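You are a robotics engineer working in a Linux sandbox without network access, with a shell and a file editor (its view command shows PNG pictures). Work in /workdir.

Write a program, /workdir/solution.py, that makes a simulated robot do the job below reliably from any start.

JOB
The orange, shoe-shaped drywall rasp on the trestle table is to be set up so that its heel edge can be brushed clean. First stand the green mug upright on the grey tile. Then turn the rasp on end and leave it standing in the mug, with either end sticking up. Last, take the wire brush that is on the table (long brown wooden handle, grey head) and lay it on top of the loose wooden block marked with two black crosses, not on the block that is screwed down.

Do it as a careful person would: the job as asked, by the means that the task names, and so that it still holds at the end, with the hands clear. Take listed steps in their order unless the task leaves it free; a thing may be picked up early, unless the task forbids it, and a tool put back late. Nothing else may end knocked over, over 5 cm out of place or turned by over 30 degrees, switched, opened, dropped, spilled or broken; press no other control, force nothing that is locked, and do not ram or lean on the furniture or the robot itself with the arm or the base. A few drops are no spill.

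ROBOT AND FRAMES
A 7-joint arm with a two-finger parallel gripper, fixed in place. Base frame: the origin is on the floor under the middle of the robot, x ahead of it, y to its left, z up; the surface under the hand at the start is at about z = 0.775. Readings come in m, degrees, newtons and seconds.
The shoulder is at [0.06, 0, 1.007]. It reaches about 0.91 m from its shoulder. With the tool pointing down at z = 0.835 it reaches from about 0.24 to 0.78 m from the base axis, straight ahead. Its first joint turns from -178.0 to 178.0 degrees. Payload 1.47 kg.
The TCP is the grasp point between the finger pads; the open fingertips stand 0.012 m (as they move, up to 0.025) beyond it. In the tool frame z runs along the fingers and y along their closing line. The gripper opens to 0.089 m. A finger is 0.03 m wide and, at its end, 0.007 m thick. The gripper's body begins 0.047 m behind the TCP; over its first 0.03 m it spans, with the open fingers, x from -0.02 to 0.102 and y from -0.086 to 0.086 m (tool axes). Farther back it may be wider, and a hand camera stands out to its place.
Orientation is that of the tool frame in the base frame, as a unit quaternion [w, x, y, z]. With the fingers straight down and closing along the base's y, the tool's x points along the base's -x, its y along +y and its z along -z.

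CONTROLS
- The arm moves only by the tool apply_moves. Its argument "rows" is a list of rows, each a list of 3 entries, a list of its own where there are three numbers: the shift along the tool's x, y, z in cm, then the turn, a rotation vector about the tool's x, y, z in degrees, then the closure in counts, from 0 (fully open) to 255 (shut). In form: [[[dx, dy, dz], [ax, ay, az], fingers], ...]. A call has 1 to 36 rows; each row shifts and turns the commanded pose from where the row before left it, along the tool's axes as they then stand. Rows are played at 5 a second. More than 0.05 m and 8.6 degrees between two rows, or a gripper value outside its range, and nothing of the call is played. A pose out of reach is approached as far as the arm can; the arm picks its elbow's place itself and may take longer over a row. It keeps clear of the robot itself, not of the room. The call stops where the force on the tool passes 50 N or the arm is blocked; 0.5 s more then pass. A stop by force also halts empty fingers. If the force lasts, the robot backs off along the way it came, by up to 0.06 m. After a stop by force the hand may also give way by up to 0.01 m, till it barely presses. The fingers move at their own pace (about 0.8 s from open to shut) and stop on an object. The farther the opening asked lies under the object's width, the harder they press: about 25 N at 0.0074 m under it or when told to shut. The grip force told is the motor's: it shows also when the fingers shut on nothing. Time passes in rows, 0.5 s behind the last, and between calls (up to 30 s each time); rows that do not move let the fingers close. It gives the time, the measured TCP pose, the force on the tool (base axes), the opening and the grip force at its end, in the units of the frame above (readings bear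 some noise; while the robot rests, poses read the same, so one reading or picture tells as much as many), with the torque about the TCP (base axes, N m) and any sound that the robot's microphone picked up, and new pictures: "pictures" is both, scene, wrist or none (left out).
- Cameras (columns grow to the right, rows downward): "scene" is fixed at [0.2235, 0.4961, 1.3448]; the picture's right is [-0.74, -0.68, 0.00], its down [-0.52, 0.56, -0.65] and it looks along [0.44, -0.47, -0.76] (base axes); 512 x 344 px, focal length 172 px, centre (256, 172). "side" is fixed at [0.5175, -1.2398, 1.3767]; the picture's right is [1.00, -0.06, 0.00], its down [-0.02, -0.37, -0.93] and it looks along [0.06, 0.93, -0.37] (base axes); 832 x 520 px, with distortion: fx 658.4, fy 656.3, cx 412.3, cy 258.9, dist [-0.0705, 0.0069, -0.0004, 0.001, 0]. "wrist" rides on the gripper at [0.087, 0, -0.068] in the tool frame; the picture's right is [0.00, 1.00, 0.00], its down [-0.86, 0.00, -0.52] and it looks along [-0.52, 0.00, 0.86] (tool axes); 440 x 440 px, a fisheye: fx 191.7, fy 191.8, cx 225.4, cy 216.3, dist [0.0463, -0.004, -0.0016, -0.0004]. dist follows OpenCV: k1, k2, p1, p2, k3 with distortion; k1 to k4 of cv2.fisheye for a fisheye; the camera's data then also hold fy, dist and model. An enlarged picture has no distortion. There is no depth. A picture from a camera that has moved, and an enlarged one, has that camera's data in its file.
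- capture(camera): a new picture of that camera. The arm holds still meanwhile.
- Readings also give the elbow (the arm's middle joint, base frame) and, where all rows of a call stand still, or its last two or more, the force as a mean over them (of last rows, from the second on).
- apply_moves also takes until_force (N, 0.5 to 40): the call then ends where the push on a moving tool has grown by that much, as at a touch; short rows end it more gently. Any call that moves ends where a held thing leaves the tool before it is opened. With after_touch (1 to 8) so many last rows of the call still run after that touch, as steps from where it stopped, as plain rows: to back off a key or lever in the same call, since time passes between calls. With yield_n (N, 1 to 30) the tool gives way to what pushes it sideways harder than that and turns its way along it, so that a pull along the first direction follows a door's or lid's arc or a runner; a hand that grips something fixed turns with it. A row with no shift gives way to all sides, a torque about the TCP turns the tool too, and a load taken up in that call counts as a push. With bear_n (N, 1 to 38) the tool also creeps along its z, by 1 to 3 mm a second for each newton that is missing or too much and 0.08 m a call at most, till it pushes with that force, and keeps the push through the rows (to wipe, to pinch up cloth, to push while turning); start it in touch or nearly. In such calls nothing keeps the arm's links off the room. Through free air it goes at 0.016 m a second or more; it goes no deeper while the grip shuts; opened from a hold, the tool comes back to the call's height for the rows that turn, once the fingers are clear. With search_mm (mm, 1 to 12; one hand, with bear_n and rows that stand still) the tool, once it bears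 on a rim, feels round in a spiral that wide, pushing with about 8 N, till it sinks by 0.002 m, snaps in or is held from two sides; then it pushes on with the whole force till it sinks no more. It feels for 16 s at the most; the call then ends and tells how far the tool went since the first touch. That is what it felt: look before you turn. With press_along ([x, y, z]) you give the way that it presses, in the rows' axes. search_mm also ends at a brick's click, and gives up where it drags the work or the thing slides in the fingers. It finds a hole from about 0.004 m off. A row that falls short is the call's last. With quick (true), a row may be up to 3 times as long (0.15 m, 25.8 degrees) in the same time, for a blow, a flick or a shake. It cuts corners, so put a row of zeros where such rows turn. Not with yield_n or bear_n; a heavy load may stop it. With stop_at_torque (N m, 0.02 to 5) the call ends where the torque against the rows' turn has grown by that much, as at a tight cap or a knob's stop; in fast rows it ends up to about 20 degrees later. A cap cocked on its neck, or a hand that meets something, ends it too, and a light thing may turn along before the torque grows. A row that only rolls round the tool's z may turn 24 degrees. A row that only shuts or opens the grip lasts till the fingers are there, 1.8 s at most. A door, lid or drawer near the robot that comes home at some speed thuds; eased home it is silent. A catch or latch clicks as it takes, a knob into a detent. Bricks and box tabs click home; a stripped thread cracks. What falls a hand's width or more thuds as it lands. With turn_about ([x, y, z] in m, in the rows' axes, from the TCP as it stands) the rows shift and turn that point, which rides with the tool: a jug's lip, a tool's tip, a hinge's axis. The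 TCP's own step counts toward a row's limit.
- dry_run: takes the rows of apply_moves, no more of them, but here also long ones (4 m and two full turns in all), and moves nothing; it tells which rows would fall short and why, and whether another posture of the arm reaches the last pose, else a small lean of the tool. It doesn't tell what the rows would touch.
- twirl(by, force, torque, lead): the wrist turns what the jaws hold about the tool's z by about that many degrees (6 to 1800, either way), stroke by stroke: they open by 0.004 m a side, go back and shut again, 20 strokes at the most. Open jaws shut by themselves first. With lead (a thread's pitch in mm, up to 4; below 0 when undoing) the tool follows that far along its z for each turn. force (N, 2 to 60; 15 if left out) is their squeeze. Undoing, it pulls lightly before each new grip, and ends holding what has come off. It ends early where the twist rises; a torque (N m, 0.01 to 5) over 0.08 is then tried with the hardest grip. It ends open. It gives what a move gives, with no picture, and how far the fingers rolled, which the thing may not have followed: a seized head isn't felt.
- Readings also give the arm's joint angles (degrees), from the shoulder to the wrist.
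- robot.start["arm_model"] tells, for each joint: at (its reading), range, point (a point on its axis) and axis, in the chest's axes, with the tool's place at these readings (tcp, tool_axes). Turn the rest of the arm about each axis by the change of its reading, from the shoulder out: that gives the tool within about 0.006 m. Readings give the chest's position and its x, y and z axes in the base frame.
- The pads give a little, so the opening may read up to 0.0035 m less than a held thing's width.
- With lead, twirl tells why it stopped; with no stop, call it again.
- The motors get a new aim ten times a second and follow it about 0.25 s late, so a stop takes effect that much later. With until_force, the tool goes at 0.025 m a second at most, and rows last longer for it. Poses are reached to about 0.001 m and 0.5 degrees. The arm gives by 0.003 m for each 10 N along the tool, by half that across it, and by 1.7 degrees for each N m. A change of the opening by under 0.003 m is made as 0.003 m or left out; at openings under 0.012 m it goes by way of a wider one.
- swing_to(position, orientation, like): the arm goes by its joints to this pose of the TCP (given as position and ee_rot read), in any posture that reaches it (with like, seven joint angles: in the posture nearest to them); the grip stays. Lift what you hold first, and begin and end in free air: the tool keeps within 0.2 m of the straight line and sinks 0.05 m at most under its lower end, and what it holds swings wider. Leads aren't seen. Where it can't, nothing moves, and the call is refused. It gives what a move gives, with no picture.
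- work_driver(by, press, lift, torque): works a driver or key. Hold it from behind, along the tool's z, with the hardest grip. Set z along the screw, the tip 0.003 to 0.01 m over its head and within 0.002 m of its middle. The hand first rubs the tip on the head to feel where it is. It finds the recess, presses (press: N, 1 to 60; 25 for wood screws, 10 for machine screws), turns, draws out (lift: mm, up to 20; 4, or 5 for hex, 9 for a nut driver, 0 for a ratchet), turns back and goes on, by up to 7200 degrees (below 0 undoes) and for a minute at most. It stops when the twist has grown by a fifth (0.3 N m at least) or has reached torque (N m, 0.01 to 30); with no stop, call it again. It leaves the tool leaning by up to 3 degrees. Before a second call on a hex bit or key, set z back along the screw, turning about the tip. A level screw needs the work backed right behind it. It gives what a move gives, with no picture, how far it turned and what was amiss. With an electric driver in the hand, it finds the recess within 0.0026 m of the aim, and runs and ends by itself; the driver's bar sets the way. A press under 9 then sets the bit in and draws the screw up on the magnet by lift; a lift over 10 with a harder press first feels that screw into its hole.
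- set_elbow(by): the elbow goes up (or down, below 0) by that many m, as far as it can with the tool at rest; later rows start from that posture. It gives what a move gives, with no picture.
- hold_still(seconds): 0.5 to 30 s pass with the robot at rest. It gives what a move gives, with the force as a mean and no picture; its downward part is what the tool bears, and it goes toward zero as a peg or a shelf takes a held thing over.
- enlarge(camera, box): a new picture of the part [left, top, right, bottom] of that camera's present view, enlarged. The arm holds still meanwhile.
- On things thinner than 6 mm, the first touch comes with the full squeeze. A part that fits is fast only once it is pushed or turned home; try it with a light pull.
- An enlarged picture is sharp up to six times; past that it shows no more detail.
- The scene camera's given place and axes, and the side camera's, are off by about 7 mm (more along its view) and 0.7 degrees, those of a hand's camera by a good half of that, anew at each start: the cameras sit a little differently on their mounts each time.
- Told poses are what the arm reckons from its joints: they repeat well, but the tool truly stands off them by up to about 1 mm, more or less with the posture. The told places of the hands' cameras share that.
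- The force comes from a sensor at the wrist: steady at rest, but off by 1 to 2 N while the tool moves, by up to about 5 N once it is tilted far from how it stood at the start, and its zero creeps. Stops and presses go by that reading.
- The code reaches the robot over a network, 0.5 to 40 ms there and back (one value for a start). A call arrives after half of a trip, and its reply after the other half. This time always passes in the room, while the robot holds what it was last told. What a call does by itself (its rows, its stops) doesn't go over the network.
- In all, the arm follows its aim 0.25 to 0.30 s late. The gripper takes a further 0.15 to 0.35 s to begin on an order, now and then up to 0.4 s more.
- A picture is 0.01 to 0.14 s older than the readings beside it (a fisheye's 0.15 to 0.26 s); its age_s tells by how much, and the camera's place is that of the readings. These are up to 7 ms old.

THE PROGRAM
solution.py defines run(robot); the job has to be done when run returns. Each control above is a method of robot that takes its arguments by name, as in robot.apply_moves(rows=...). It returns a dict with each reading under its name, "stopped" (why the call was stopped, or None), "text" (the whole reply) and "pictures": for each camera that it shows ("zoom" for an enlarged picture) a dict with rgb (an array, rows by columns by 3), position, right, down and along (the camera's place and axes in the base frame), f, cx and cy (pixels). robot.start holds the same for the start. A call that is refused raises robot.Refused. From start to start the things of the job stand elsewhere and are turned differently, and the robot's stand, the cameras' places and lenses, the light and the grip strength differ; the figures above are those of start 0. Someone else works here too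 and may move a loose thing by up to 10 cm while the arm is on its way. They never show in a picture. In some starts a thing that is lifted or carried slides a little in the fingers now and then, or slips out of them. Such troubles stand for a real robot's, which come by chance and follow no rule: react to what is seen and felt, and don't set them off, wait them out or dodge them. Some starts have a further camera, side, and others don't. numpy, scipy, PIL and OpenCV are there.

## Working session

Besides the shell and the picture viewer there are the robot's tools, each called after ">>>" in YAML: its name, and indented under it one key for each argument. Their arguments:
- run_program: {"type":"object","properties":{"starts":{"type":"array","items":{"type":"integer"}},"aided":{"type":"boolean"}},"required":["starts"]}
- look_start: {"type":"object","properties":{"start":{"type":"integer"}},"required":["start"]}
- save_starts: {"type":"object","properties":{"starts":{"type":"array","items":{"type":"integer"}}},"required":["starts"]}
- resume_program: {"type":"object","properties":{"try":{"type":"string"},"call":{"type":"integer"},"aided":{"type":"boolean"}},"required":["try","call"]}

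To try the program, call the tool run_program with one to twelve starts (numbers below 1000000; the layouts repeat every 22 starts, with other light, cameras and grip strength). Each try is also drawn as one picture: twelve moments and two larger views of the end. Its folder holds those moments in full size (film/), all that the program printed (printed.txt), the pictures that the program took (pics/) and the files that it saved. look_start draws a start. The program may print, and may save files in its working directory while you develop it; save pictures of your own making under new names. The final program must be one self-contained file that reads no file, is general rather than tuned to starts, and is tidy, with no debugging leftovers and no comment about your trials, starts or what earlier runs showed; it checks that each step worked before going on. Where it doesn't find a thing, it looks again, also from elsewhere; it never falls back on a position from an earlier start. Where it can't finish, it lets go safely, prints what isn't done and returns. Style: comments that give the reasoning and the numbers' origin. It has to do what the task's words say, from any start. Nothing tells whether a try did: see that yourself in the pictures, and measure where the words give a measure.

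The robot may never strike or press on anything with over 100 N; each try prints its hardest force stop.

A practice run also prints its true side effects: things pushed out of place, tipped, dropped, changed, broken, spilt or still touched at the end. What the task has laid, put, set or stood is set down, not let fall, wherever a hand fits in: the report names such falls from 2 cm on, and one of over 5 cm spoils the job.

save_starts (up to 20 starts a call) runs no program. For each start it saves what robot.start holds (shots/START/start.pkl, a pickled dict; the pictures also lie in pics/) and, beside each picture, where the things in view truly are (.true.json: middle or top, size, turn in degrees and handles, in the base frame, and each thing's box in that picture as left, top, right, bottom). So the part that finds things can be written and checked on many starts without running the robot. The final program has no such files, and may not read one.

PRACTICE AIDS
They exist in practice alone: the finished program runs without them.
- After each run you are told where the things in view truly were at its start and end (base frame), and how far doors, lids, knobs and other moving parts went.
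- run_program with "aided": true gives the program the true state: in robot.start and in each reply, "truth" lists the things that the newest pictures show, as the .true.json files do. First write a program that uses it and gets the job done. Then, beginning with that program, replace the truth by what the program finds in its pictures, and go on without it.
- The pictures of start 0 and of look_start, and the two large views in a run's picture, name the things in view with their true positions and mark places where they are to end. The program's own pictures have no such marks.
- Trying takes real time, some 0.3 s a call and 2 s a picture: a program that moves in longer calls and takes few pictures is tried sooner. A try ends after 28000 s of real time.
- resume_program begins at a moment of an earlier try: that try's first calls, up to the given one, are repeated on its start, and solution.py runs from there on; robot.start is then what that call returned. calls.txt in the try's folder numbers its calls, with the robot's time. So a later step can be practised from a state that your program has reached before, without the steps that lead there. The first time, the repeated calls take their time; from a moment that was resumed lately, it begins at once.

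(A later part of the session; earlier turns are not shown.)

>>> run_program:
  starts: [74,75,76,77,78,79,80,81,82,83,87,73]
  aided: true

```text
start 74: the program ran to its end; ended at 304 s after 183 calls; force stops 0; side effects: none; picture: runs/024_start74/film.png
truly, at the start (base frame, m): mug middle [0.41, 0.268, 0.822], turned -72.0 degrees; floor tile middle [0.433, 0.506, 0.779], turned -32.0 degrees; drywall rasp middle [0.618, 0.596, 0.798], turned -143.0 degrees; wire brush middle [0.442, -0.028, 0.788], turned -118.0 degrees; marked block middle [0.882, -0.063, 0.794], turned -11.0 degrees
truly, at the end (base frame, m): mug middle [0.418, 0.481, 0.831], turned -98.0 degrees; floor tile middle [0.433, 0.506, 0.779], turned -32.0 degrees; drywall rasp middle [0.427, 0.489, 0.855], turned -53.0 degrees; wire brush middle [0.886, -0.06, 0.826], turned 180.0 degrees; marked block middle [0.882, -0.063, 0.794], turned -11.0 degrees; second cleat screw middle [0.65, 0.43, 0.819], slid to 0.0 (shut 0.0, open 0.01); first cleat screw middle [0.65, 0.48, 0.819], slid to 0.0 (shut 0.0, open 0.01); wire nut middle [0.605, 0.28, 0.788], turned 0.0 degrees; wire nut middle [0.65, 0.305, 0.788], turned 0.0 degrees; screw gun chuck middle [0.664, 0.246, 0.807], turned to -0.0 degrees (shut 0.0, open 360.0); screwdriver middle [0.69, 0.685, 0.787], turned 2.0 degrees
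truly, parts that move: screw gun chuck turns from 0 (shut) to 360 (open) degrees: -0 at the start, -0 to -0 on the way, -0 at the end; screw gun direction switch slides from 0 (shut) to 8 (open) mm: 0 at the start, 0 to 0 on the way, 0 at the end; screw gun trigger slides from 0 (shut) to 8 (open) mm: -0 at the start, -0 to -0 on the way, -0 at the end; pack six release button turns from 0 (shut) to 12 (open) degrees: -0 at the start, -0 to -0 on the way, -0 at the end; table charger switch turns from 0 (shut) to 52 (open) degrees: -0 at the start, -0 to -0 on the way, -0 at the end; pack five release button turns from 0 (shut) to 12 (open) degrees: -0 at the start, -0 to -0 on the way, -0 at the end; second cleat screw slides from 0 (shut) to 10 (open) mm: 0 at the start, 0 to 0 on the way, 0 at the end; first cleat screw slides from 0 (shut) to 10 (open) mm: 0 at the start, 0 to 0 on the way, 0 at the end
Trying again: the mug is no longer where it was.

start 75: the program ran to its end; ended at 305 s after 175 calls; force stops 0; side effects: none; picture: runs/024_start75/film.png
truly, at the start (base frame, m): mug middle [0.415, -0.311, 0.822], turned 50.0 degrees; floor tile middle [0.672, 0.132, 0.779], turned 56.0 degrees; drywall rasp middle [0.824, -0.01, 0.798], turned -41.0 degrees; wire brush middle [0.151, -0.401, 0.788], turned -170.0 degrees; marked block middle [0.615, -0.629, 0.794], turned -35.0 degrees
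truly, at the end (base frame, m): mug middle [0.649, 0.148, 0.831], turned 145.0 degrees; floor tile middle [0.672, 0.132, 0.779], turned 56.0 degrees; drywall rasp middle [0.665, 0.13, 0.857], turned 98.0 degrees; wire brush middle [0.618, -0.631, 0.826], turned 115.0 degrees; marked block middle [0.615, -0.629, 0.794], turned -35.0 degrees; first cleat screw middle [0.799, -0.12, 0.819], slid to 0.0 (shut 0.0, open 0.01); second cleat screw middle [0.764, -0.155, 0.819], slid to 0.0 (shut 0.0, open 0.01); screwdriver middle [0.972, -0.003, 0.787], turned -43.0 degrees; wire nut middle [0.626, -0.23, 0.788], turned -45.0 degrees; wire nut middle [0.675, -0.244, 0.788], turned -45.0 degrees
truly, parts that move: pack six release button turns from 0 (shut) to 12 (open) degrees: -0 at the start, -0 to -0 on the way, -0 at the end; table charger switch turns from 0 (shut) to 52 (open) degrees: -0 at the start, -0 to -0 on the way, -0 at the end; screw gun direction switch slides from 0 (shut) to 8 (open) mm: 0 at the start, 0 to 0 on the way, 0 at the end; screw gun trigger slides from 0 (shut) to 8 (open) mm: -0 at the start, -0 to -0 on the way, -0 at the end; screw gun chuck turns from 0 (shut) to 360 (open) degrees: -0 at the start, -0 to -0 on the way, -0 at the end; third cleat screw slides from 0 (shut) to 16 (open) mm: -0 at the start, -0 to -0 on the way, -0 at the end; pack five release button turns from 0 (shut) to 12 (open) degrees: -0 at the start, -0 to -0 on the way, -0 at the end; first cleat screw slides from 0 (shut) to 10 (open) mm: 0 at the start, 0 to 0 on the way, 0 at the end

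start 76: the program ran to its end; ended at 281 s after 167 calls; force stops 0; side effects: none; picture: runs/024_start76/film.png
truly, at the start (base frame, m): mug middle [0.422, -0.13, 0.822], turned -92.0 degrees; floor tile middle [0.546, 0.004, 0.779], turned -43.0 degrees; drywall rasp middle [0.838, -0.029, 0.798], turned -34.0 degrees; wire brush middle [0.163, -0.501, 0.788], turned 87.0 degrees; marked block middle [0.606, -0.661, 0.794], turned 142.0 degrees; battery pack middle [0.357, -0.597, 0.861], turned -135.0 degrees; table charger switch middle [0.288, -0.641, 0.837], turned to -0.0 degrees (shut 0.0, open 52.0); carpenter pencil middle [0.417, -0.417, 0.779], turned 45.0 degrees; table charger middle [0.333, -0.615, 0.803], turned -135.0 degrees; chalk line reel middle [0.507, -0.515, 0.792], turned 15.0 degrees; screw gun middle [0.588, -0.389, 0.809], turned 30.0 degrees
truly, at the end (base frame, m): mug middle [0.56, -0.005, 0.831], turned -25.0 degrees; floor tile middle [0.546, 0.004, 0.779], turned -43.0 degrees; drywall rasp middle [0.541, -0.007, 0.859], turned 81.0 degrees; wire brush middle [0.606, -0.661, 0.826], turned 141.0 degrees; marked block middle [0.606, -0.661, 0.794], turned 142.0 degrees; wire nut middle [0.626, -0.23, 0.788], turned -45.0 degrees; second cleat screw middle [0.764, -0.155, 0.819], slid to 0.0 (shut 0.0, open 0.01); wire nut middle [0.675, -0.244, 0.788], turned -45.0 degrees; first cleat screw middle [0.799, -0.12, 0.819], slid to 0.0 (shut 0.0, open 0.01); screw gun chuck middle [0.644, -0.295, 0.807], turned to -0.0 degrees (shut 0.0, open 360.0); screw gun direction switch middle [0.584, -0.374, 0.812], slid to 0.0 (shut 0.0, open 0.008); screw gun middle [0.588, -0.389, 0.809], turned 30.0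 degrees
truly, parts that move: table charger switch turns from 0 (shut) to 52 (open) degrees: -0 at the start, -0 to -0 on the way, -0 at the end; pack six release button turns from 0 (shut) to 12 (open) degrees: -0 at the start, -0 to -0 on the way, -0 at the end; screw gun direction switch slides from 0 (shut) to 8 (open) mm: 0 at the start, 0 to 0 on the way, 0 at the end; screw gun trigger slides from 0 (shut) to 8 (open) mm: -0 at the start, -0 to -0 on the way, -0 at the end; screw gun chuck turns from 0 (shut) to 360 (open) degrees: -0 at the start, -0 to -0 on the way, -0 at the end; third cleat screw slides from 0 (shut) to 16 (open) mm: -0 at the start, -0 to -0 on the way, -0 at the end; first cleat screw slides from 0 (shut) to 10 (open) mm: 0 at the start, 0 to 0 on the way, 0 at the end; second cleat screw slides from 0 (shut) to 10 (open) mm: 0 at the start, 0 to 0 on the way, 0 at the end

start 77: the program ran to its end; ended at 307 s after 180 calls; force stops 0; side effects: none; picture: runs/024_start77/film.png
truly, at the start (base frame, m): mug middle [0.311, -0.245, 0.822], turned 71.0 degrees; floor tile middle [0.556, -0.136, 0.779], turned 140.0 degrees; drywall rasp middle [0.898, -0.035, 0.798], turned -40.0 degrees; wire brush middle [0.187, -0.437, 0.788], turned -160.0 degrees; marked block middle [0.615, -0.629, 0.794], turned -35.0 degrees; screw gun middle [0.588, -0.389, 0.809], turned 30.0 degrees; screw gun direction switch middle [0.584, -0.374, 0.812], slid to 0.0 (shut 0.0, open 0.008); screw gun chuck middle [0.644, -0.295, 0.807], turned to -0.0 degrees (shut 0.0, open 360.0); carpenter pencil middle [0.417, -0.417, 0.779], turned 45.0 degrees; wire nut middle [0.626, -0.23, 0.788], turned -45.0 degrees; screw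 gun trigger middle [0.607, -0.389, 0.809], slid to -0.0 (shut 0.0, open 0.008)
truly, at the end (base frame, m): mug middle [0.545, -0.122, 0.831], turned 127.0 degrees; floor tile middle [0.556, -0.136, 0.779], turned 140.0 degrees; drywall rasp middle [0.553, -0.143, 0.857], turned 64.0 degrees; wire brush middle [0.619, -0.628, 0.826], turned 155.0 degrees; marked block middle [0.615, -0.629, 0.794], turned -35.0 degrees; wire nut middle [0.626, -0.23, 0.788], turned -45.0 degrees; screw gun chuck middle [0.644, -0.295, 0.807], turned to -0.0 degrees (shut 0.0, open 360.0); wire nut middle [0.675, -0.244, 0.788], turned -45.0 degrees; third cleat screw middle [0.728, -0.191, 0.808], slid to -0.0 (shut 0.0, open 0.016); second cleat screw middle [0.764, -0.155, 0.819], slid to 0.0 (shut 0.0, open 0.01); screw gun direction switch middle [0.584, -0.374, 0.812], slid to 0.0 (shut 0.0, open 0.008); screw gun middle [0.588, -0.389, 0.809], turned 30.0 degrees; screw gun trigger middle [0.607, -0.389, 0.809], slid to -0.0 (shut 0.0, open 0.008); first cleat screw middle [0.799, -0.12, 0.819], slid to 0.0 (shut 0.0, open 0.01); carpenter pencil middle [0.417, -0.417, 0.779], turned 45.0 degrees; single wall box middle [0.806, -0.311, 0.81], turned -35.0 degrees
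truly, parts that move: screw gun direction switch slides from 0 (shut) to 8 (open) mm: 0 at the start, 0 to 0 on the way, 0 at the end; screw gun chuck turns from 0 (shut) to 360 (open) degrees: -0 at the start, -0 to -0 on the way, -0 at the end; screw gun trigger slides from 0 (shut) to 8 (open) mm: -0 at the start, -0 to -0 on the way, -0 at the end; pack six release button turns from 0 (shut) to 12 (open) degrees: -0 at the start, -0 to -0 on the way, -0 at the end; table charger switch turns from 0 (shut) to 52 (open) degrees: -0 at the start, -0 to -0 on the way, -0 at the end; third cleat screw slides from 0 (shut) to 16 (open) mm: -0 at the start, -0 to -0 on the way, -0 at the end; pack five release button turns from 0 (shut) to 12 (open) degrees: -0 at the start, -0 to -0 on the way, -0 at the end; second cleat screw slides from 0 (shut) to 10 (open) mm: 0 at the start, 0 to 0 on the way, 0 at the end

start 78: the program ran to its end; ended at 297 s after 176 calls; force stops 0; side effects: none; picture: runs/024_start78/film.png
truly, at the start (base frame, m): mug middle [0.492, 0.146, 0.822], turned 71.0 degrees; floor tile middle [0.393, 0.539, 0.779], turned 1.0 degrees; drywall rasp middle [0.607, 0.601, 0.798], turned 32.0 degrees; wire brush middle [0.438, -0.11, 0.788], turned 140.0 degrees; marked block middle [0.88, -0.01, 0.794], turned 10.0 degrees
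truly, at the end (base frame, m): mug middle [0.394, 0.556, 0.831], turned 95.0 degrees; floor tile middle [0.393, 0.539, 0.779], turned 1.0 degrees; drywall rasp middle [0.401, 0.533, 0.857], turned 134.0 degrees; wire brush middle [0.892, -0.006, 0.826], turned -169.0 degrees; marked block middle [0.88, -0.01, 0.794], turned 10.0 degrees; first cleat screw middle [0.65, 0.48, 0.819], slid to 0.0 (shut 0.0, open 0.01); second cleat screw middle [0.65, 0.43, 0.819], slid to 0.0 (shut 0.0, open 0.01); wire nut middle [0.605, 0.28, 0.788], turned 0.0 degrees; wire nut middle [0.65, 0.305, 0.788], turned 0.0 degrees; screwdriver middle [0.69, 0.685, 0.787], turned 2.0 degrees; screw gun chuck middle [0.664, 0.246, 0.807], turned to -0.0 degrees (shut 0.0, open 360.0)
truly, parts that move: screw gun chuck turns from 0 (shut) to 360 (open) degrees: -0 at the start, -0 to -0 on the way, -0 at the end; third cleat screw slides from 0 (shut) to 16 (open) mm: -0 at the start, -0 to -0 on the way, -0 at the end; screw gun direction switch slides from 0 (shut) to 8 (open) mm: 0 at the start, 0 to 0 on the way, 0 at the end; screw gun trigger slides from 0 (shut) to 8 (open) mm: -0 at the start, -0 to -0 on the way, -0 at the end; pack six release button turns from 0 (shut) to 12 (open) degrees: -0 at the start, -0 to -0 on the way, -0 at the end; table charger switch turns from 0 (shut) to 52 (open) degrees: -0 at the start, -0 to -0 on the way, -0 at the end; pack five release button turns from 0 (shut) to 12 (open) degrees: -0 at the start, -0 to -0 on the way, -0 at the end; first cleat screw slides from 0 (shut) to 10 (open) mm: 0 at the start, 0 to 0 on the way, 0 at the end
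Trying again: the rasp is no longer where it was.

start 79: the program ran to its end; ended at 304 s after 177 calls; force stops 0; side effects: none; picture: runs/024_start79/film.png
truly, at the start (base frame, m): mug middle [0.35, -0.175, 0.822], turned -169.0 degrees; floor tile middle [0.648, 0.091, 0.779], turned 47.0 degrees; drywall rasp middle [0.845, -0.004, 0.798], turned 154.0 degrees; wire brush middle [0.204, -0.4, 0.788], turned 77.0 degrees; marked block middle [0.56, -0.681, 0.794], turned 133.0 degrees; battery pack middle [0.357, -0.598, 0.861], turned -135.0 degrees; pack six release button middle [0.317, -0.638, 0.86], turned to -0.0 degrees (shut 0.0, open 12.0); table charger switch middle [0.288, -0.641, 0.837], turned to -0.0 degrees (shut 0.0, open 52.0); carpenter pencil middle [0.417, -0.417, 0.779], turned 45.0 degrees; table charger middle [0.332, -0.615, 0.803], turned -135.0 degrees
truly, at the end (base frame, m): mug middle [0.631, 0.078, 0.831], turned -139.0 degrees; floor tile middle [0.648, 0.091, 0.779], turned 47.0 degrees; drywall rasp middle [0.644, 0.078, 0.855], turned -91.0 degrees; wire brush middle [0.562, -0.687, 0.826], turned 124.0 degrees; marked block middle [0.56, -0.681, 0.794], turned 133.0 degrees; first cleat screw middle [0.799, -0.12, 0.819], slid to 0.0 (shut 0.0, open 0.01); second cleat screw middle [0.764, -0.156, 0.819], slid to 0.0 (shut 0.0, open 0.01); wire nut middle [0.626, -0.23, 0.788], turned -45.0 degrees; wire nut middle [0.675, -0.244, 0.788], turned -45.0 degrees; screwdriver middle [0.972, -0.004, 0.787], turned -43.0 degrees; screw gun chuck middle [0.643, -0.295, 0.807], turned to -0.0 degrees (shut 0.0, open 360.0)
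truly, parts that move: pack six release button turns from 0 (shut) to 12 (open) degrees: -0 at the start, -0 to -0 on the way, -0 at the end; table charger switch turns from 0 (shut) to 52 (open) degrees: -0 at the start, -0 to -0 on the way, -0 at the end; screw gun direction switch slides from 0 (shut) to 8 (open) mm: 0 at the start, 0 to 0 on the way, 0 at the end; screw gun trigger slides from 0 (shut) to 8 (open) mm: -0 at the start, -0 to -0 on the way, -0 at the end; screw gun chuck turns from 0 (shut) to 360 (open) degrees: -0 at the start, -0 to -0 on the way, -0 at the end; third cleat screw slides from 0 (shut) to 16 (open) mm: -0 at the start, -0 to -0 on the way, -0 at the end; pack five release button turns from 0 (shut) to 12 (open) degrees: -0 at the start, -0 to -0 on the way, -0 at the end; second cleat screw slides from 0 (shut) to 10 (open) mm: 0 at the start, 0 to 0 on the way, 0 at the end

start 80: the program ran to its end; ended at 306 s after 172 calls; force stops 0; side effects: none; picture: runs/024_start80/film.png
truly, at the start (base frame, m): mug middle [0.334, -0.263, 0.822], turned 119.0 degrees; floor tile middle [0.652, -0.059, 0.779], turned -145.0 degrees; drywall rasp middle [0.898, -0.035, 0.798], turned -40.0 degrees; wire brush middle [0.145, -0.36, 0.788], turned 29.0 degrees; marked block middle [0.615, -0.629, 0.794], turned -35.0 degrees; carpenter pencil middle [0.417, -0.417, 0.779], turned 45.0 degrees; screw gun middle [0.588, -0.389, 0.809], turned 30.0 degrees; screw gun direction switch middle [0.584, -0.375, 0.812], slid to 0.0 (shut 0.0, open 0.008); wire nut middle [0.626, -0.23, 0.788], turned -45.0 degrees; screw gun chuck middle [0.643, -0.295, 0.807], turned to -0.0 degrees (shut 0.0, open 360.0)
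truly, at the end (base frame, m): mug middle [0.636, -0.055, 0.831], turned 159.0 degrees; floor tile middle [0.652, -0.059, 0.779], turned -145.0 degrees; drywall rasp middle [0.65, -0.07, 0.857], turned 74.0 degrees; wire brush middle [0.629, -0.637, 0.826], turned 146.0 degrees; marked block middle [0.615, -0.629, 0.794], turned -35.0 degrees; wire nut middle [0.626, -0.23, 0.788], turned -45.0 degrees; first cleat screw middle [0.799, -0.12, 0.819], slid to 0.0 (shut 0.0, open 0.01); wire nut middle [0.675, -0.244, 0.788], turned -45.0 degrees; screw gun chuck middle [0.643, -0.295, 0.807], turned to -0.0 degrees (shut 0.0, open 360.0); screw gun direction switch middle [0.584, -0.375, 0.812], slid to 0.0 (shut 0.0, open 0.008); screw gun middle [0.588, -0.389, 0.809], turned 30.0 degrees; screw gun trigger middle [0.607, -0.389, 0.809], slid to -0.0 (shut 0.0, open 0.008); single wall box middle [0.806, -0.311, 0.81], turned -35.0 degrees; screwdriver middle [0.972, -0.004, 0.787], turned -43.0 degrees; seam tape roll middle [0.955, -0.148, 0.799], turned -45.0 degrees
truly, parts that move: screw gun direction switch slides from 0 (shut) to 8 (open) mm: 0 at the start, 0 to 0 on the way, 0 at the end; screw gun chuck turns from 0 (shut) to 360 (open) degrees: -0 at the start, -0 to -0 on the way, -0 at the end; pack six release button turns from 0 (shut) to 12 (open) degrees: -0 at the start, -0 to -0 on the way, -0 at the end; table charger switch turns from 0 (shut) to 52 (open) degrees: -0 at the start, -0 to -0 on the way, -0 at the end; screw gun trigger slides from 0 (shut) to 8 (open) mm: -0 at the start, -0 to -0 on the way, -0 at the end; third cleat screw slides from 0 (shut) to 16 (open) mm: -0 at the start, -0 to -0 on the way, -0 at the end; pack five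 release button turns from 0 (shut) to 12 (open) degrees: -0 at the start, -0 to -0 on the way, -0 at the end; second cleat screw slides from 0 (shut) to 10 (open) mm: 0 at the start, 0 to 0 on the way, 0 at the end

start 81: the program ran to its end; ended at 460 s after 255 calls; force stops 0; side effects: none; picture: runs/024_start81/film.png
truly, at the start (base frame, m): mug middle [0.333, -0.342, 0.822], turned 145.0 degrees; floor tile middle [0.531, -0.094, 0.779], turned -116.0 degrees; drywall rasp middle [0.848, 0.034, 0.798], turned 131.0 degrees; wire brush middle [0.156, -0.484, 0.788], turned -148.0 degrees; marked block middle [0.615, -0.629, 0.794], turned -35.0 degrees; pack six release button middle [0.317, -0.638, 0.86], turned to -0.0 degrees (shut 0.0, open 12.0); battery pack middle [0.357, -0.597, 0.861], turned -135.0 degrees; table charger middle [0.333, -0.615, 0.803], turned -135.0 degrees
truly, at the end (base frame, m): mug middle [0.515, -0.091, 0.831], turned 170.0 degrees; floor tile middle [0.531, -0.094, 0.779], turned -116.0 degrees; drywall rasp middle [0.528, -0.105, 0.855], turned -113.0 degrees; wire brush middle [0.618, -0.629, 0.826], turned 145.0 degrees; marked block middle [0.615, -0.629, 0.794], turned -35.0 degrees; wire nut middle [0.626, -0.23, 0.788], turned -45.0 degrees; screw gun chuck middle [0.644, -0.295, 0.807], turned to -0.0 degrees (shut 0.0, open 360.0); third cleat screw middle [0.728, -0.191, 0.808], slid to -0.0 (shut 0.0, open 0.016); wire nut middle [0.675, -0.244, 0.788], turned -45.0 degrees; second cleat screw middle [0.764, -0.155, 0.819], slid to 0.0 (shut 0.0, open 0.01); screw gun middle [0.588, -0.389, 0.809], turned 30.0 degrees; screw gun direction switch middle [0.584, -0.374, 0.812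], slid to 0.0 (shut 0.0, open 0.008); first cleat screw middle [0.799, -0.12, 0.819], slid to 0.0 (shut 0.0, open 0.01); screw gun trigger middle [0.607, -0.389, 0.809], slid to -0.0 (shut 0.0, open 0.008); carpenter pencil middle [0.417, -0.417, 0.779], turned 45.0 degrees
truly, parts that move: pack six release button turns from 0 (shut) to 12 (open) degrees: -0 at the start, -0 to -0 on the way, -0 at the end; table charger switch turns from 0 (shut) to 52 (open) degrees: -0 at the start, -0 to -0 on the way, -0 at the end; screw gun direction switch slides from 0 (shut) to 8 (open) mm: 0 at the start, 0 to 0 on the way, 0 at the end; screw gun trigger slides from 0 (shut) to 8 (open) mm: -0 at the start, -0 to -0 on the way, -0 at the end; screw gun chuck turns from 0 (shut) to 360 (open) degrees: -0 at the start, -0 to -0 on the way, -0 at the end; third cleat screw slides from 0 (shut) to 16 (open) mm: -0 at the start, -0 to -0 on the way, -0 at the end; first cleat screw slides from 0 (shut) to 10 (open) mm: 0 at the start, 0 to 0 on the way, 0 at the end; second cleat screw slides from 0 (shut) to 10 (open) mm: 0 at the start, 0 to 0 on the way, 0 at the end
Trying again: the brush slipped out of the fingers.
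Trying again: the brush slipped out of the fingers.
Trying again: the brush slipped out of the fingers.

start 82: the program ran to its end; ended at 460 s after 254 calls; force stops 0; side effects: none; picture: runs/024_start82/film.png
truly, at the start (base frame, m): mug middle [0.365, -0.247, 0.822], turned -98.0 degrees; floor tile middle [0.519, -0.116, 0.779], turned -146.0 degrees; drywall rasp middle [0.844, -0.019, 0.798], turned 115.0 degrees; wire brush middle [0.1, -0.484, 0.788], turned -165.0 degrees; marked block middle [0.615, -0.629, 0.794], turned -35.0 degrees
truly, at the end (base frame, m): mug middle [0.531, -0.13, 0.831], turned -46.0 degrees; floor tile middle [0.519, -0.116, 0.779], turned -146.0 degrees; drywall rasp middle [0.516, -0.128, 0.855], turned -102.0 degrees; wire brush middle [0.633, -0.655, 0.824], turned 135.0 degrees; marked block middle [0.615, -0.629, 0.794], turned -35.0 degrees; wire nut middle [0.626, -0.23, 0.788], turned -45.0 degrees; screw gun chuck middle [0.644, -0.295, 0.807], turned to -0.0 degrees (shut 0.0, open 360.0); wire nut middle [0.675, -0.244, 0.788], turned -45.0 degrees; third cleat screw middle [0.728, -0.191, 0.808], slid to -0.0 (shut 0.0, open 0.016); screw gun middle [0.588, -0.389, 0.809], turned 30.0 degrees; screw gun direction switch middle [0.584, -0.374, 0.812], slid to 0.0 (shut 0.0, open 0.008); second cleat screw middle [0.764, -0.155, 0.819], slid to 0.0 (shut 0.0, open 0.01); screw gun trigger middle [0.607, -0.389, 0.809], slid to -0.0 (shut 0.0, open 0.008); first cleat screw middle [0.799, -0.12, 0.819], slid to 0.0 (shut 0.0, open 0.01); carpenter pencil middle [0.417, -0.417, 0.779], turned 45.0 degrees
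truly, parts that move: pack six release button turns from 0 (shut) to 12 (open) degrees: -0 at the start, -0 to -0 on the way, -0 at the end; table charger switch turns from 0 (shut) to 52 (open) degrees: -0 at the start, -0 to -0 on the way, -0 at the end; screw gun direction switch slides from 0 (shut) to 8 (open) mm: 0 at the start, 0 to 0 on the way, 0 at the end; screw gun trigger slides from 0 (shut) to 8 (open) mm: -0 at the start, -0 to -0 on the way, -0 at the end; screw gun chuck turns from 0 (shut) to 360 (open) degrees: -0 at the start, -0 to -0 on the way, -0 at the end; third cleat screw slides from 0 (shut) to 16 (open) mm: -0 at the start, -0 to -0 on the way, -0 at the end; first cleat screw slides from 0 (shut) to 10 (open) mm: 0 at the start, 0 to 0 on the way, 0 at the end; second cleat screw slides from 0 (shut) to 10 (open) mm: 0 at the start, 0 to 0 on the way, 0 at the end
Trying again: the mug is no longer where it was.
Trying again: the brush slipped out of the fingers.
Trying again: the brush slipped out of the fingers.
Trying again: the brush is not between the fingers.

start 83: the program ran to its end; ended at 282 s after 169 calls; force stops 0; side effects: none; picture: runs/024_start83/film.png
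truly, at the start (base frame, m): mug middle [0.467, 0.233, 0.822], turned 147.0 degrees; floor tile middle [0.431, 0.534, 0.779], turned 94.0 degrees; drywall rasp middle [0.602, 0.599, 0.798], turned 4.0 degrees; wire brush middle [0.539, -0.337, 0.788], turned -106.0 degrees; marked block middle [0.88, -0.01, 0.794], turned 10.0 degrees; carpenter pencil middle [0.59, 0.0, 0.779], turned 90.0 degrees; screw gun middle [0.691, 0.141, 0.809], turned 75.0 degrees; screw gun direction switch middle [0.678, 0.148, 0.812], slid to 0.0 (shut 0.0, open 0.008); wire nut middle [0.605, 0.28, 0.788], turned 0.0 degrees; screw gun chuck middle [0.664, 0.246, 0.807], turned to -0.0 degrees (shut 0.0, open 360.0); screw gun trigger middle [0.704, 0.154, 0.809], slid to -0.0 (shut 0.0, open 0.008)
truly, at the end (base frame, m): mug middle [0.401, 0.523, 0.831], turned -163.0 degrees; floor tile middle [0.431, 0.534, 0.779], turned 93.0 degrees; drywall rasp middle [0.423, 0.522, 0.857], turned 127.0 degrees; wire brush middle [0.895, -0.004, 0.826], turned -169.0 degrees; marked block middle [0.88, -0.01, 0.794], turned 10.0 degrees; first cleat screw middle [0.65, 0.48, 0.819], slid to 0.0 (shut 0.0, open 0.01); second cleat screw middle [0.65, 0.43, 0.819], slid to 0.0 (shut 0.0, open 0.01); wire nut middle [0.605, 0.28, 0.788], turned 0.0 degrees; wire nut middle [0.65, 0.305, 0.788], turned 0.0 degrees; screwdriver middle [0.69, 0.685, 0.787], turned 2.0 degrees; screw gun chuck middle [0.664, 0.246, 0.807], turned to -0.0 degrees (shut 0.0, open 360.0)
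truly, parts that move: screw gun direction switch slides from 0 (shut) to 8 (open) mm: 0 at the start, 0 to 0 on the way, 0 at the end; screw gun chuck turns from 0 (shut) to 360 (open) degrees: -0 at the start, -0 to -0 on the way, -0 at the end; screw gun trigger slides from 0 (shut) to 8 (open) mm: -0 at the start, -0 to -0 on the way, -0 at the end; third cleat screw slides from 0 (shut) to 16 (open) mm: -0 at the start, -0 to -0 on the way, -0 at the end; table charger switch turns from 0 (shut) to 52 (open) degrees: -0 at the start, -0 to -0 on the way, -0 at the end; pack six release button turns from 0 (shut) to 12 (open) degrees: -0 at the start, -0 to -0 on the way, -0 at the end; pack five release button turns from 0 (shut) to 12 (open) degrees: -0 at the start, -0 to -0 on the way, -0 at the end; first cleat screw slides from 0 (shut) to 10 (open) mm: 0 at the start, 0 to 0 on the way, 0 at the end

start 87: the program ran to its end; ended at 386 s after 221 calls; force stops 0; side effects: none; picture: runs/024_start87/film.png
truly, at the start (base frame, m): mug middle [0.262, -0.334, 0.822], turned 114.0 degrees; floor tile middle [0.549, -0.008, 0.779], turned 132.0 degrees; drywall rasp middle [0.866, -0.005, 0.798], turned 121.0 degrees; wire brush middle [0.064, -0.535, 0.788], turned -142.0 degrees; marked block middle [0.589, -0.674, 0.794], turned 131.0 degrees; carpenter pencil middle [0.417, -0.417, 0.779], turned 45.0 degrees; screw gun middle [0.588, -0.389, 0.809], turned 30.0 degrees; screw gun direction switch middle [0.584, -0.374, 0.812], slid to 0.0 (shut 0.0, open 0.008)
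truly, at the end (base frame, m): mug middle [0.532, -0.005, 0.831], turned 165.0 degrees; floor tile middle [0.549, -0.008, 0.779], turned 132.0 degrees; drywall rasp middle [0.548, -0.021, 0.855], turned -98.0 degrees; wire brush middle [0.593, -0.675, 0.826], turned 132.0 degrees; marked block middle [0.589, -0.674, 0.794], turned 131.0 degrees; wire nut middle [0.626, -0.23, 0.788], turned -45.0 degrees; second cleat screw middle [0.764, -0.155, 0.819], slid to 0.0 (shut 0.0, open 0.01); wire nut middle [0.675, -0.244, 0.788], turned -45.0 degrees; first cleat screw middle [0.799, -0.12, 0.819], slid to 0.0 (shut 0.0, open 0.01); screw gun chuck middle [0.644, -0.295, 0.807], turned to -0.0 degrees (shut 0.0, open 360.0); screw gun direction switch middle [0.584, -0.374, 0.812], slid to 0.0 (shut 0.0, open 0.008); screw gun middle [0.588, -0.389, 0.809], turned 30.0 degrees
truly, parts that move: screw gun direction switch slides from 0 (shut) to 8 (open) mm: 0 at the start, 0 to 0 on the way, 0 at the end; pack six release button turns from 0 (shut) to 12 (open) degrees: -0 at the start, -0 to -0 on the way, -0 at the end; table charger switch turns from 0 (shut) to 52 (open) degrees: -0 at the start, -0 to -0 on the way, -0 at the end; screw gun trigger slides from 0 (shut) to 8 (open) mm: -0 at the start, -0 to -0 on the way, -0 at the end; screw gun chuck turns from 0 (shut) to 360 (open) degrees: -0 at the start, -0 to -0 on the way, -0 at the end; third cleat screw slides from 0 (shut) to 16 (open) mm: -0 at the start, -0 to -0 on the way, -0 at the end; pack five release button turns from 0 (shut) to 12 (open) degrees: -0 at the start, -0 to -0 on the way, -0 at the end; second cleat screw slides from 0 (shut) to 10 (open) mm: 0 at the start, 0 to 0 on the way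, 0 at the end
Trying again: the rasp is no longer where it was.
Trying again: the rasp slipped out of the fingers.

start 73: the program ran to its end; ended at 836 s after 486 calls; force stops 2, the hardest at 50 N; side effects: none; picture: runs/024_start73/film.png
truly, at the start (base frame, m): mug middle [0.395, 0.204, 0.822], turned -124.0 degrees; floor tile middle [0.415, 0.545, 0.779], turned 91.0 degrees; drywall rasp middle [0.635, 0.582, 0.798], turned -177.0 degrees; wire brush middle [0.425, 0.061, 0.788], turned -171.0 degrees; marked block middle [0.941, -0.031, 0.794], turned 171.0 degrees
truly, at the end (base frame, m): mug middle [0.404, 0.531, 0.831], turned -129.0 degrees; floor tile middle [0.415, 0.545, 0.779], turned 91.0 degrees; drywall rasp middle [0.405, 0.551, 0.855], turned 147.0 degrees; wire brush middle [0.907, -0.02, 0.826], turned -160.0 degrees; marked block middle [0.941, -0.031, 0.794], turned 171.0 degrees; table charger switch middle [0.656, -0.247, 0.837], turned to -0.0 degrees (shut 0.0, open 52.0); pack six release button middle [0.674, -0.225, 0.86], turned to -0.0 degrees (shut 0.0, open 12.0); battery pack middle [0.675, -0.168, 0.861], turned -91.0 degrees; table charger middle [0.67, -0.197, 0.803], turned -91.0 degrees; table charger cord middle [0.867, -0.258, 0.795]; chalk line reel middle [0.723, -0.005, 0.792], turned 60.0 degrees; carpenter pencil middle [0.59, 0.0, 0.779], turned 90.0 degrees; padded cooler bag middle [0.86, -0.42, 0.881], turned -4.0 degrees; table charger plug middle [0.94, -0.18, 0.826], turned 0.0 degrees; screw gun middle [0.691, 0.141, 0.809], turned 75.0 degrees; battery pack middle [0.804, 0.106, 0.812], turned 75.0 degrees
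truly, parts that move: screw gun chuck turns from 0 (shut) to 360 (open) degrees: -0 at the start, -0 to -0 on the way, -0 at the end; screw gun direction switch slides from 0 (shut) to 8 (open) mm: 0 at the start, 0 to 0 on the way, 0 at the end; screw gun trigger slides from 0 (shut) to 8 (open) mm: -0 at the start, -0 to -0 on the way, -0 at the end; pack six release button turns from 0 (shut) to 12 (open) degrees: -0 at the start, -0 to -0 on the way, -0 at the end; table charger switch turns from 0 (shut) to 52 (open) degrees: -0 at the start, -0 to -0 on the way, -0 at the end; pack five release button turns from 0 (shut) to 12 (open) degrees: -0 at the start, -0 to -0 on the way, -0 at the end; first cleat screw slides from 0 (shut) to 10 (open) mm: 0 at the start, 0 to 0 on the way, 0 at the end; second cleat screw slides from 0 (shut) to 10 (open) mm: 0 at the start, 0 to 0 on the way, 0 at the end
Trying again: the rasp slipped out of the fingers.
Trying again: the rasp slipped out of the fingers.
Trying again: the rasp slipped out of the fingers.
Trying again: the rasp is no longer where it was.
Trying again: the rasp is no longer where it was.
Trying again: the arm stopped on its way: stopped in row 21: the force on the tool passed its limit at 50 N (the readings are from after the stop); the commanded pose is now the measured one.
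Trying again: the rasp is no longer where it was.
Trying again: the rasp is no longer where it was.
Trying again: the arm stopped on its way: out of reach.
Trying again: the rasp is no longer where it was.
Trying again: the rasp is no longer where it was.
Trying again: the arm stopped on its way: stopped in row 28: the force on the tool passed its limit at 50 N (the readings are from after the stop); the commanded pose is now the measured one.
Trying again: the rasp is no longer where it was.
Not done: stand the rasp in the mug.
```

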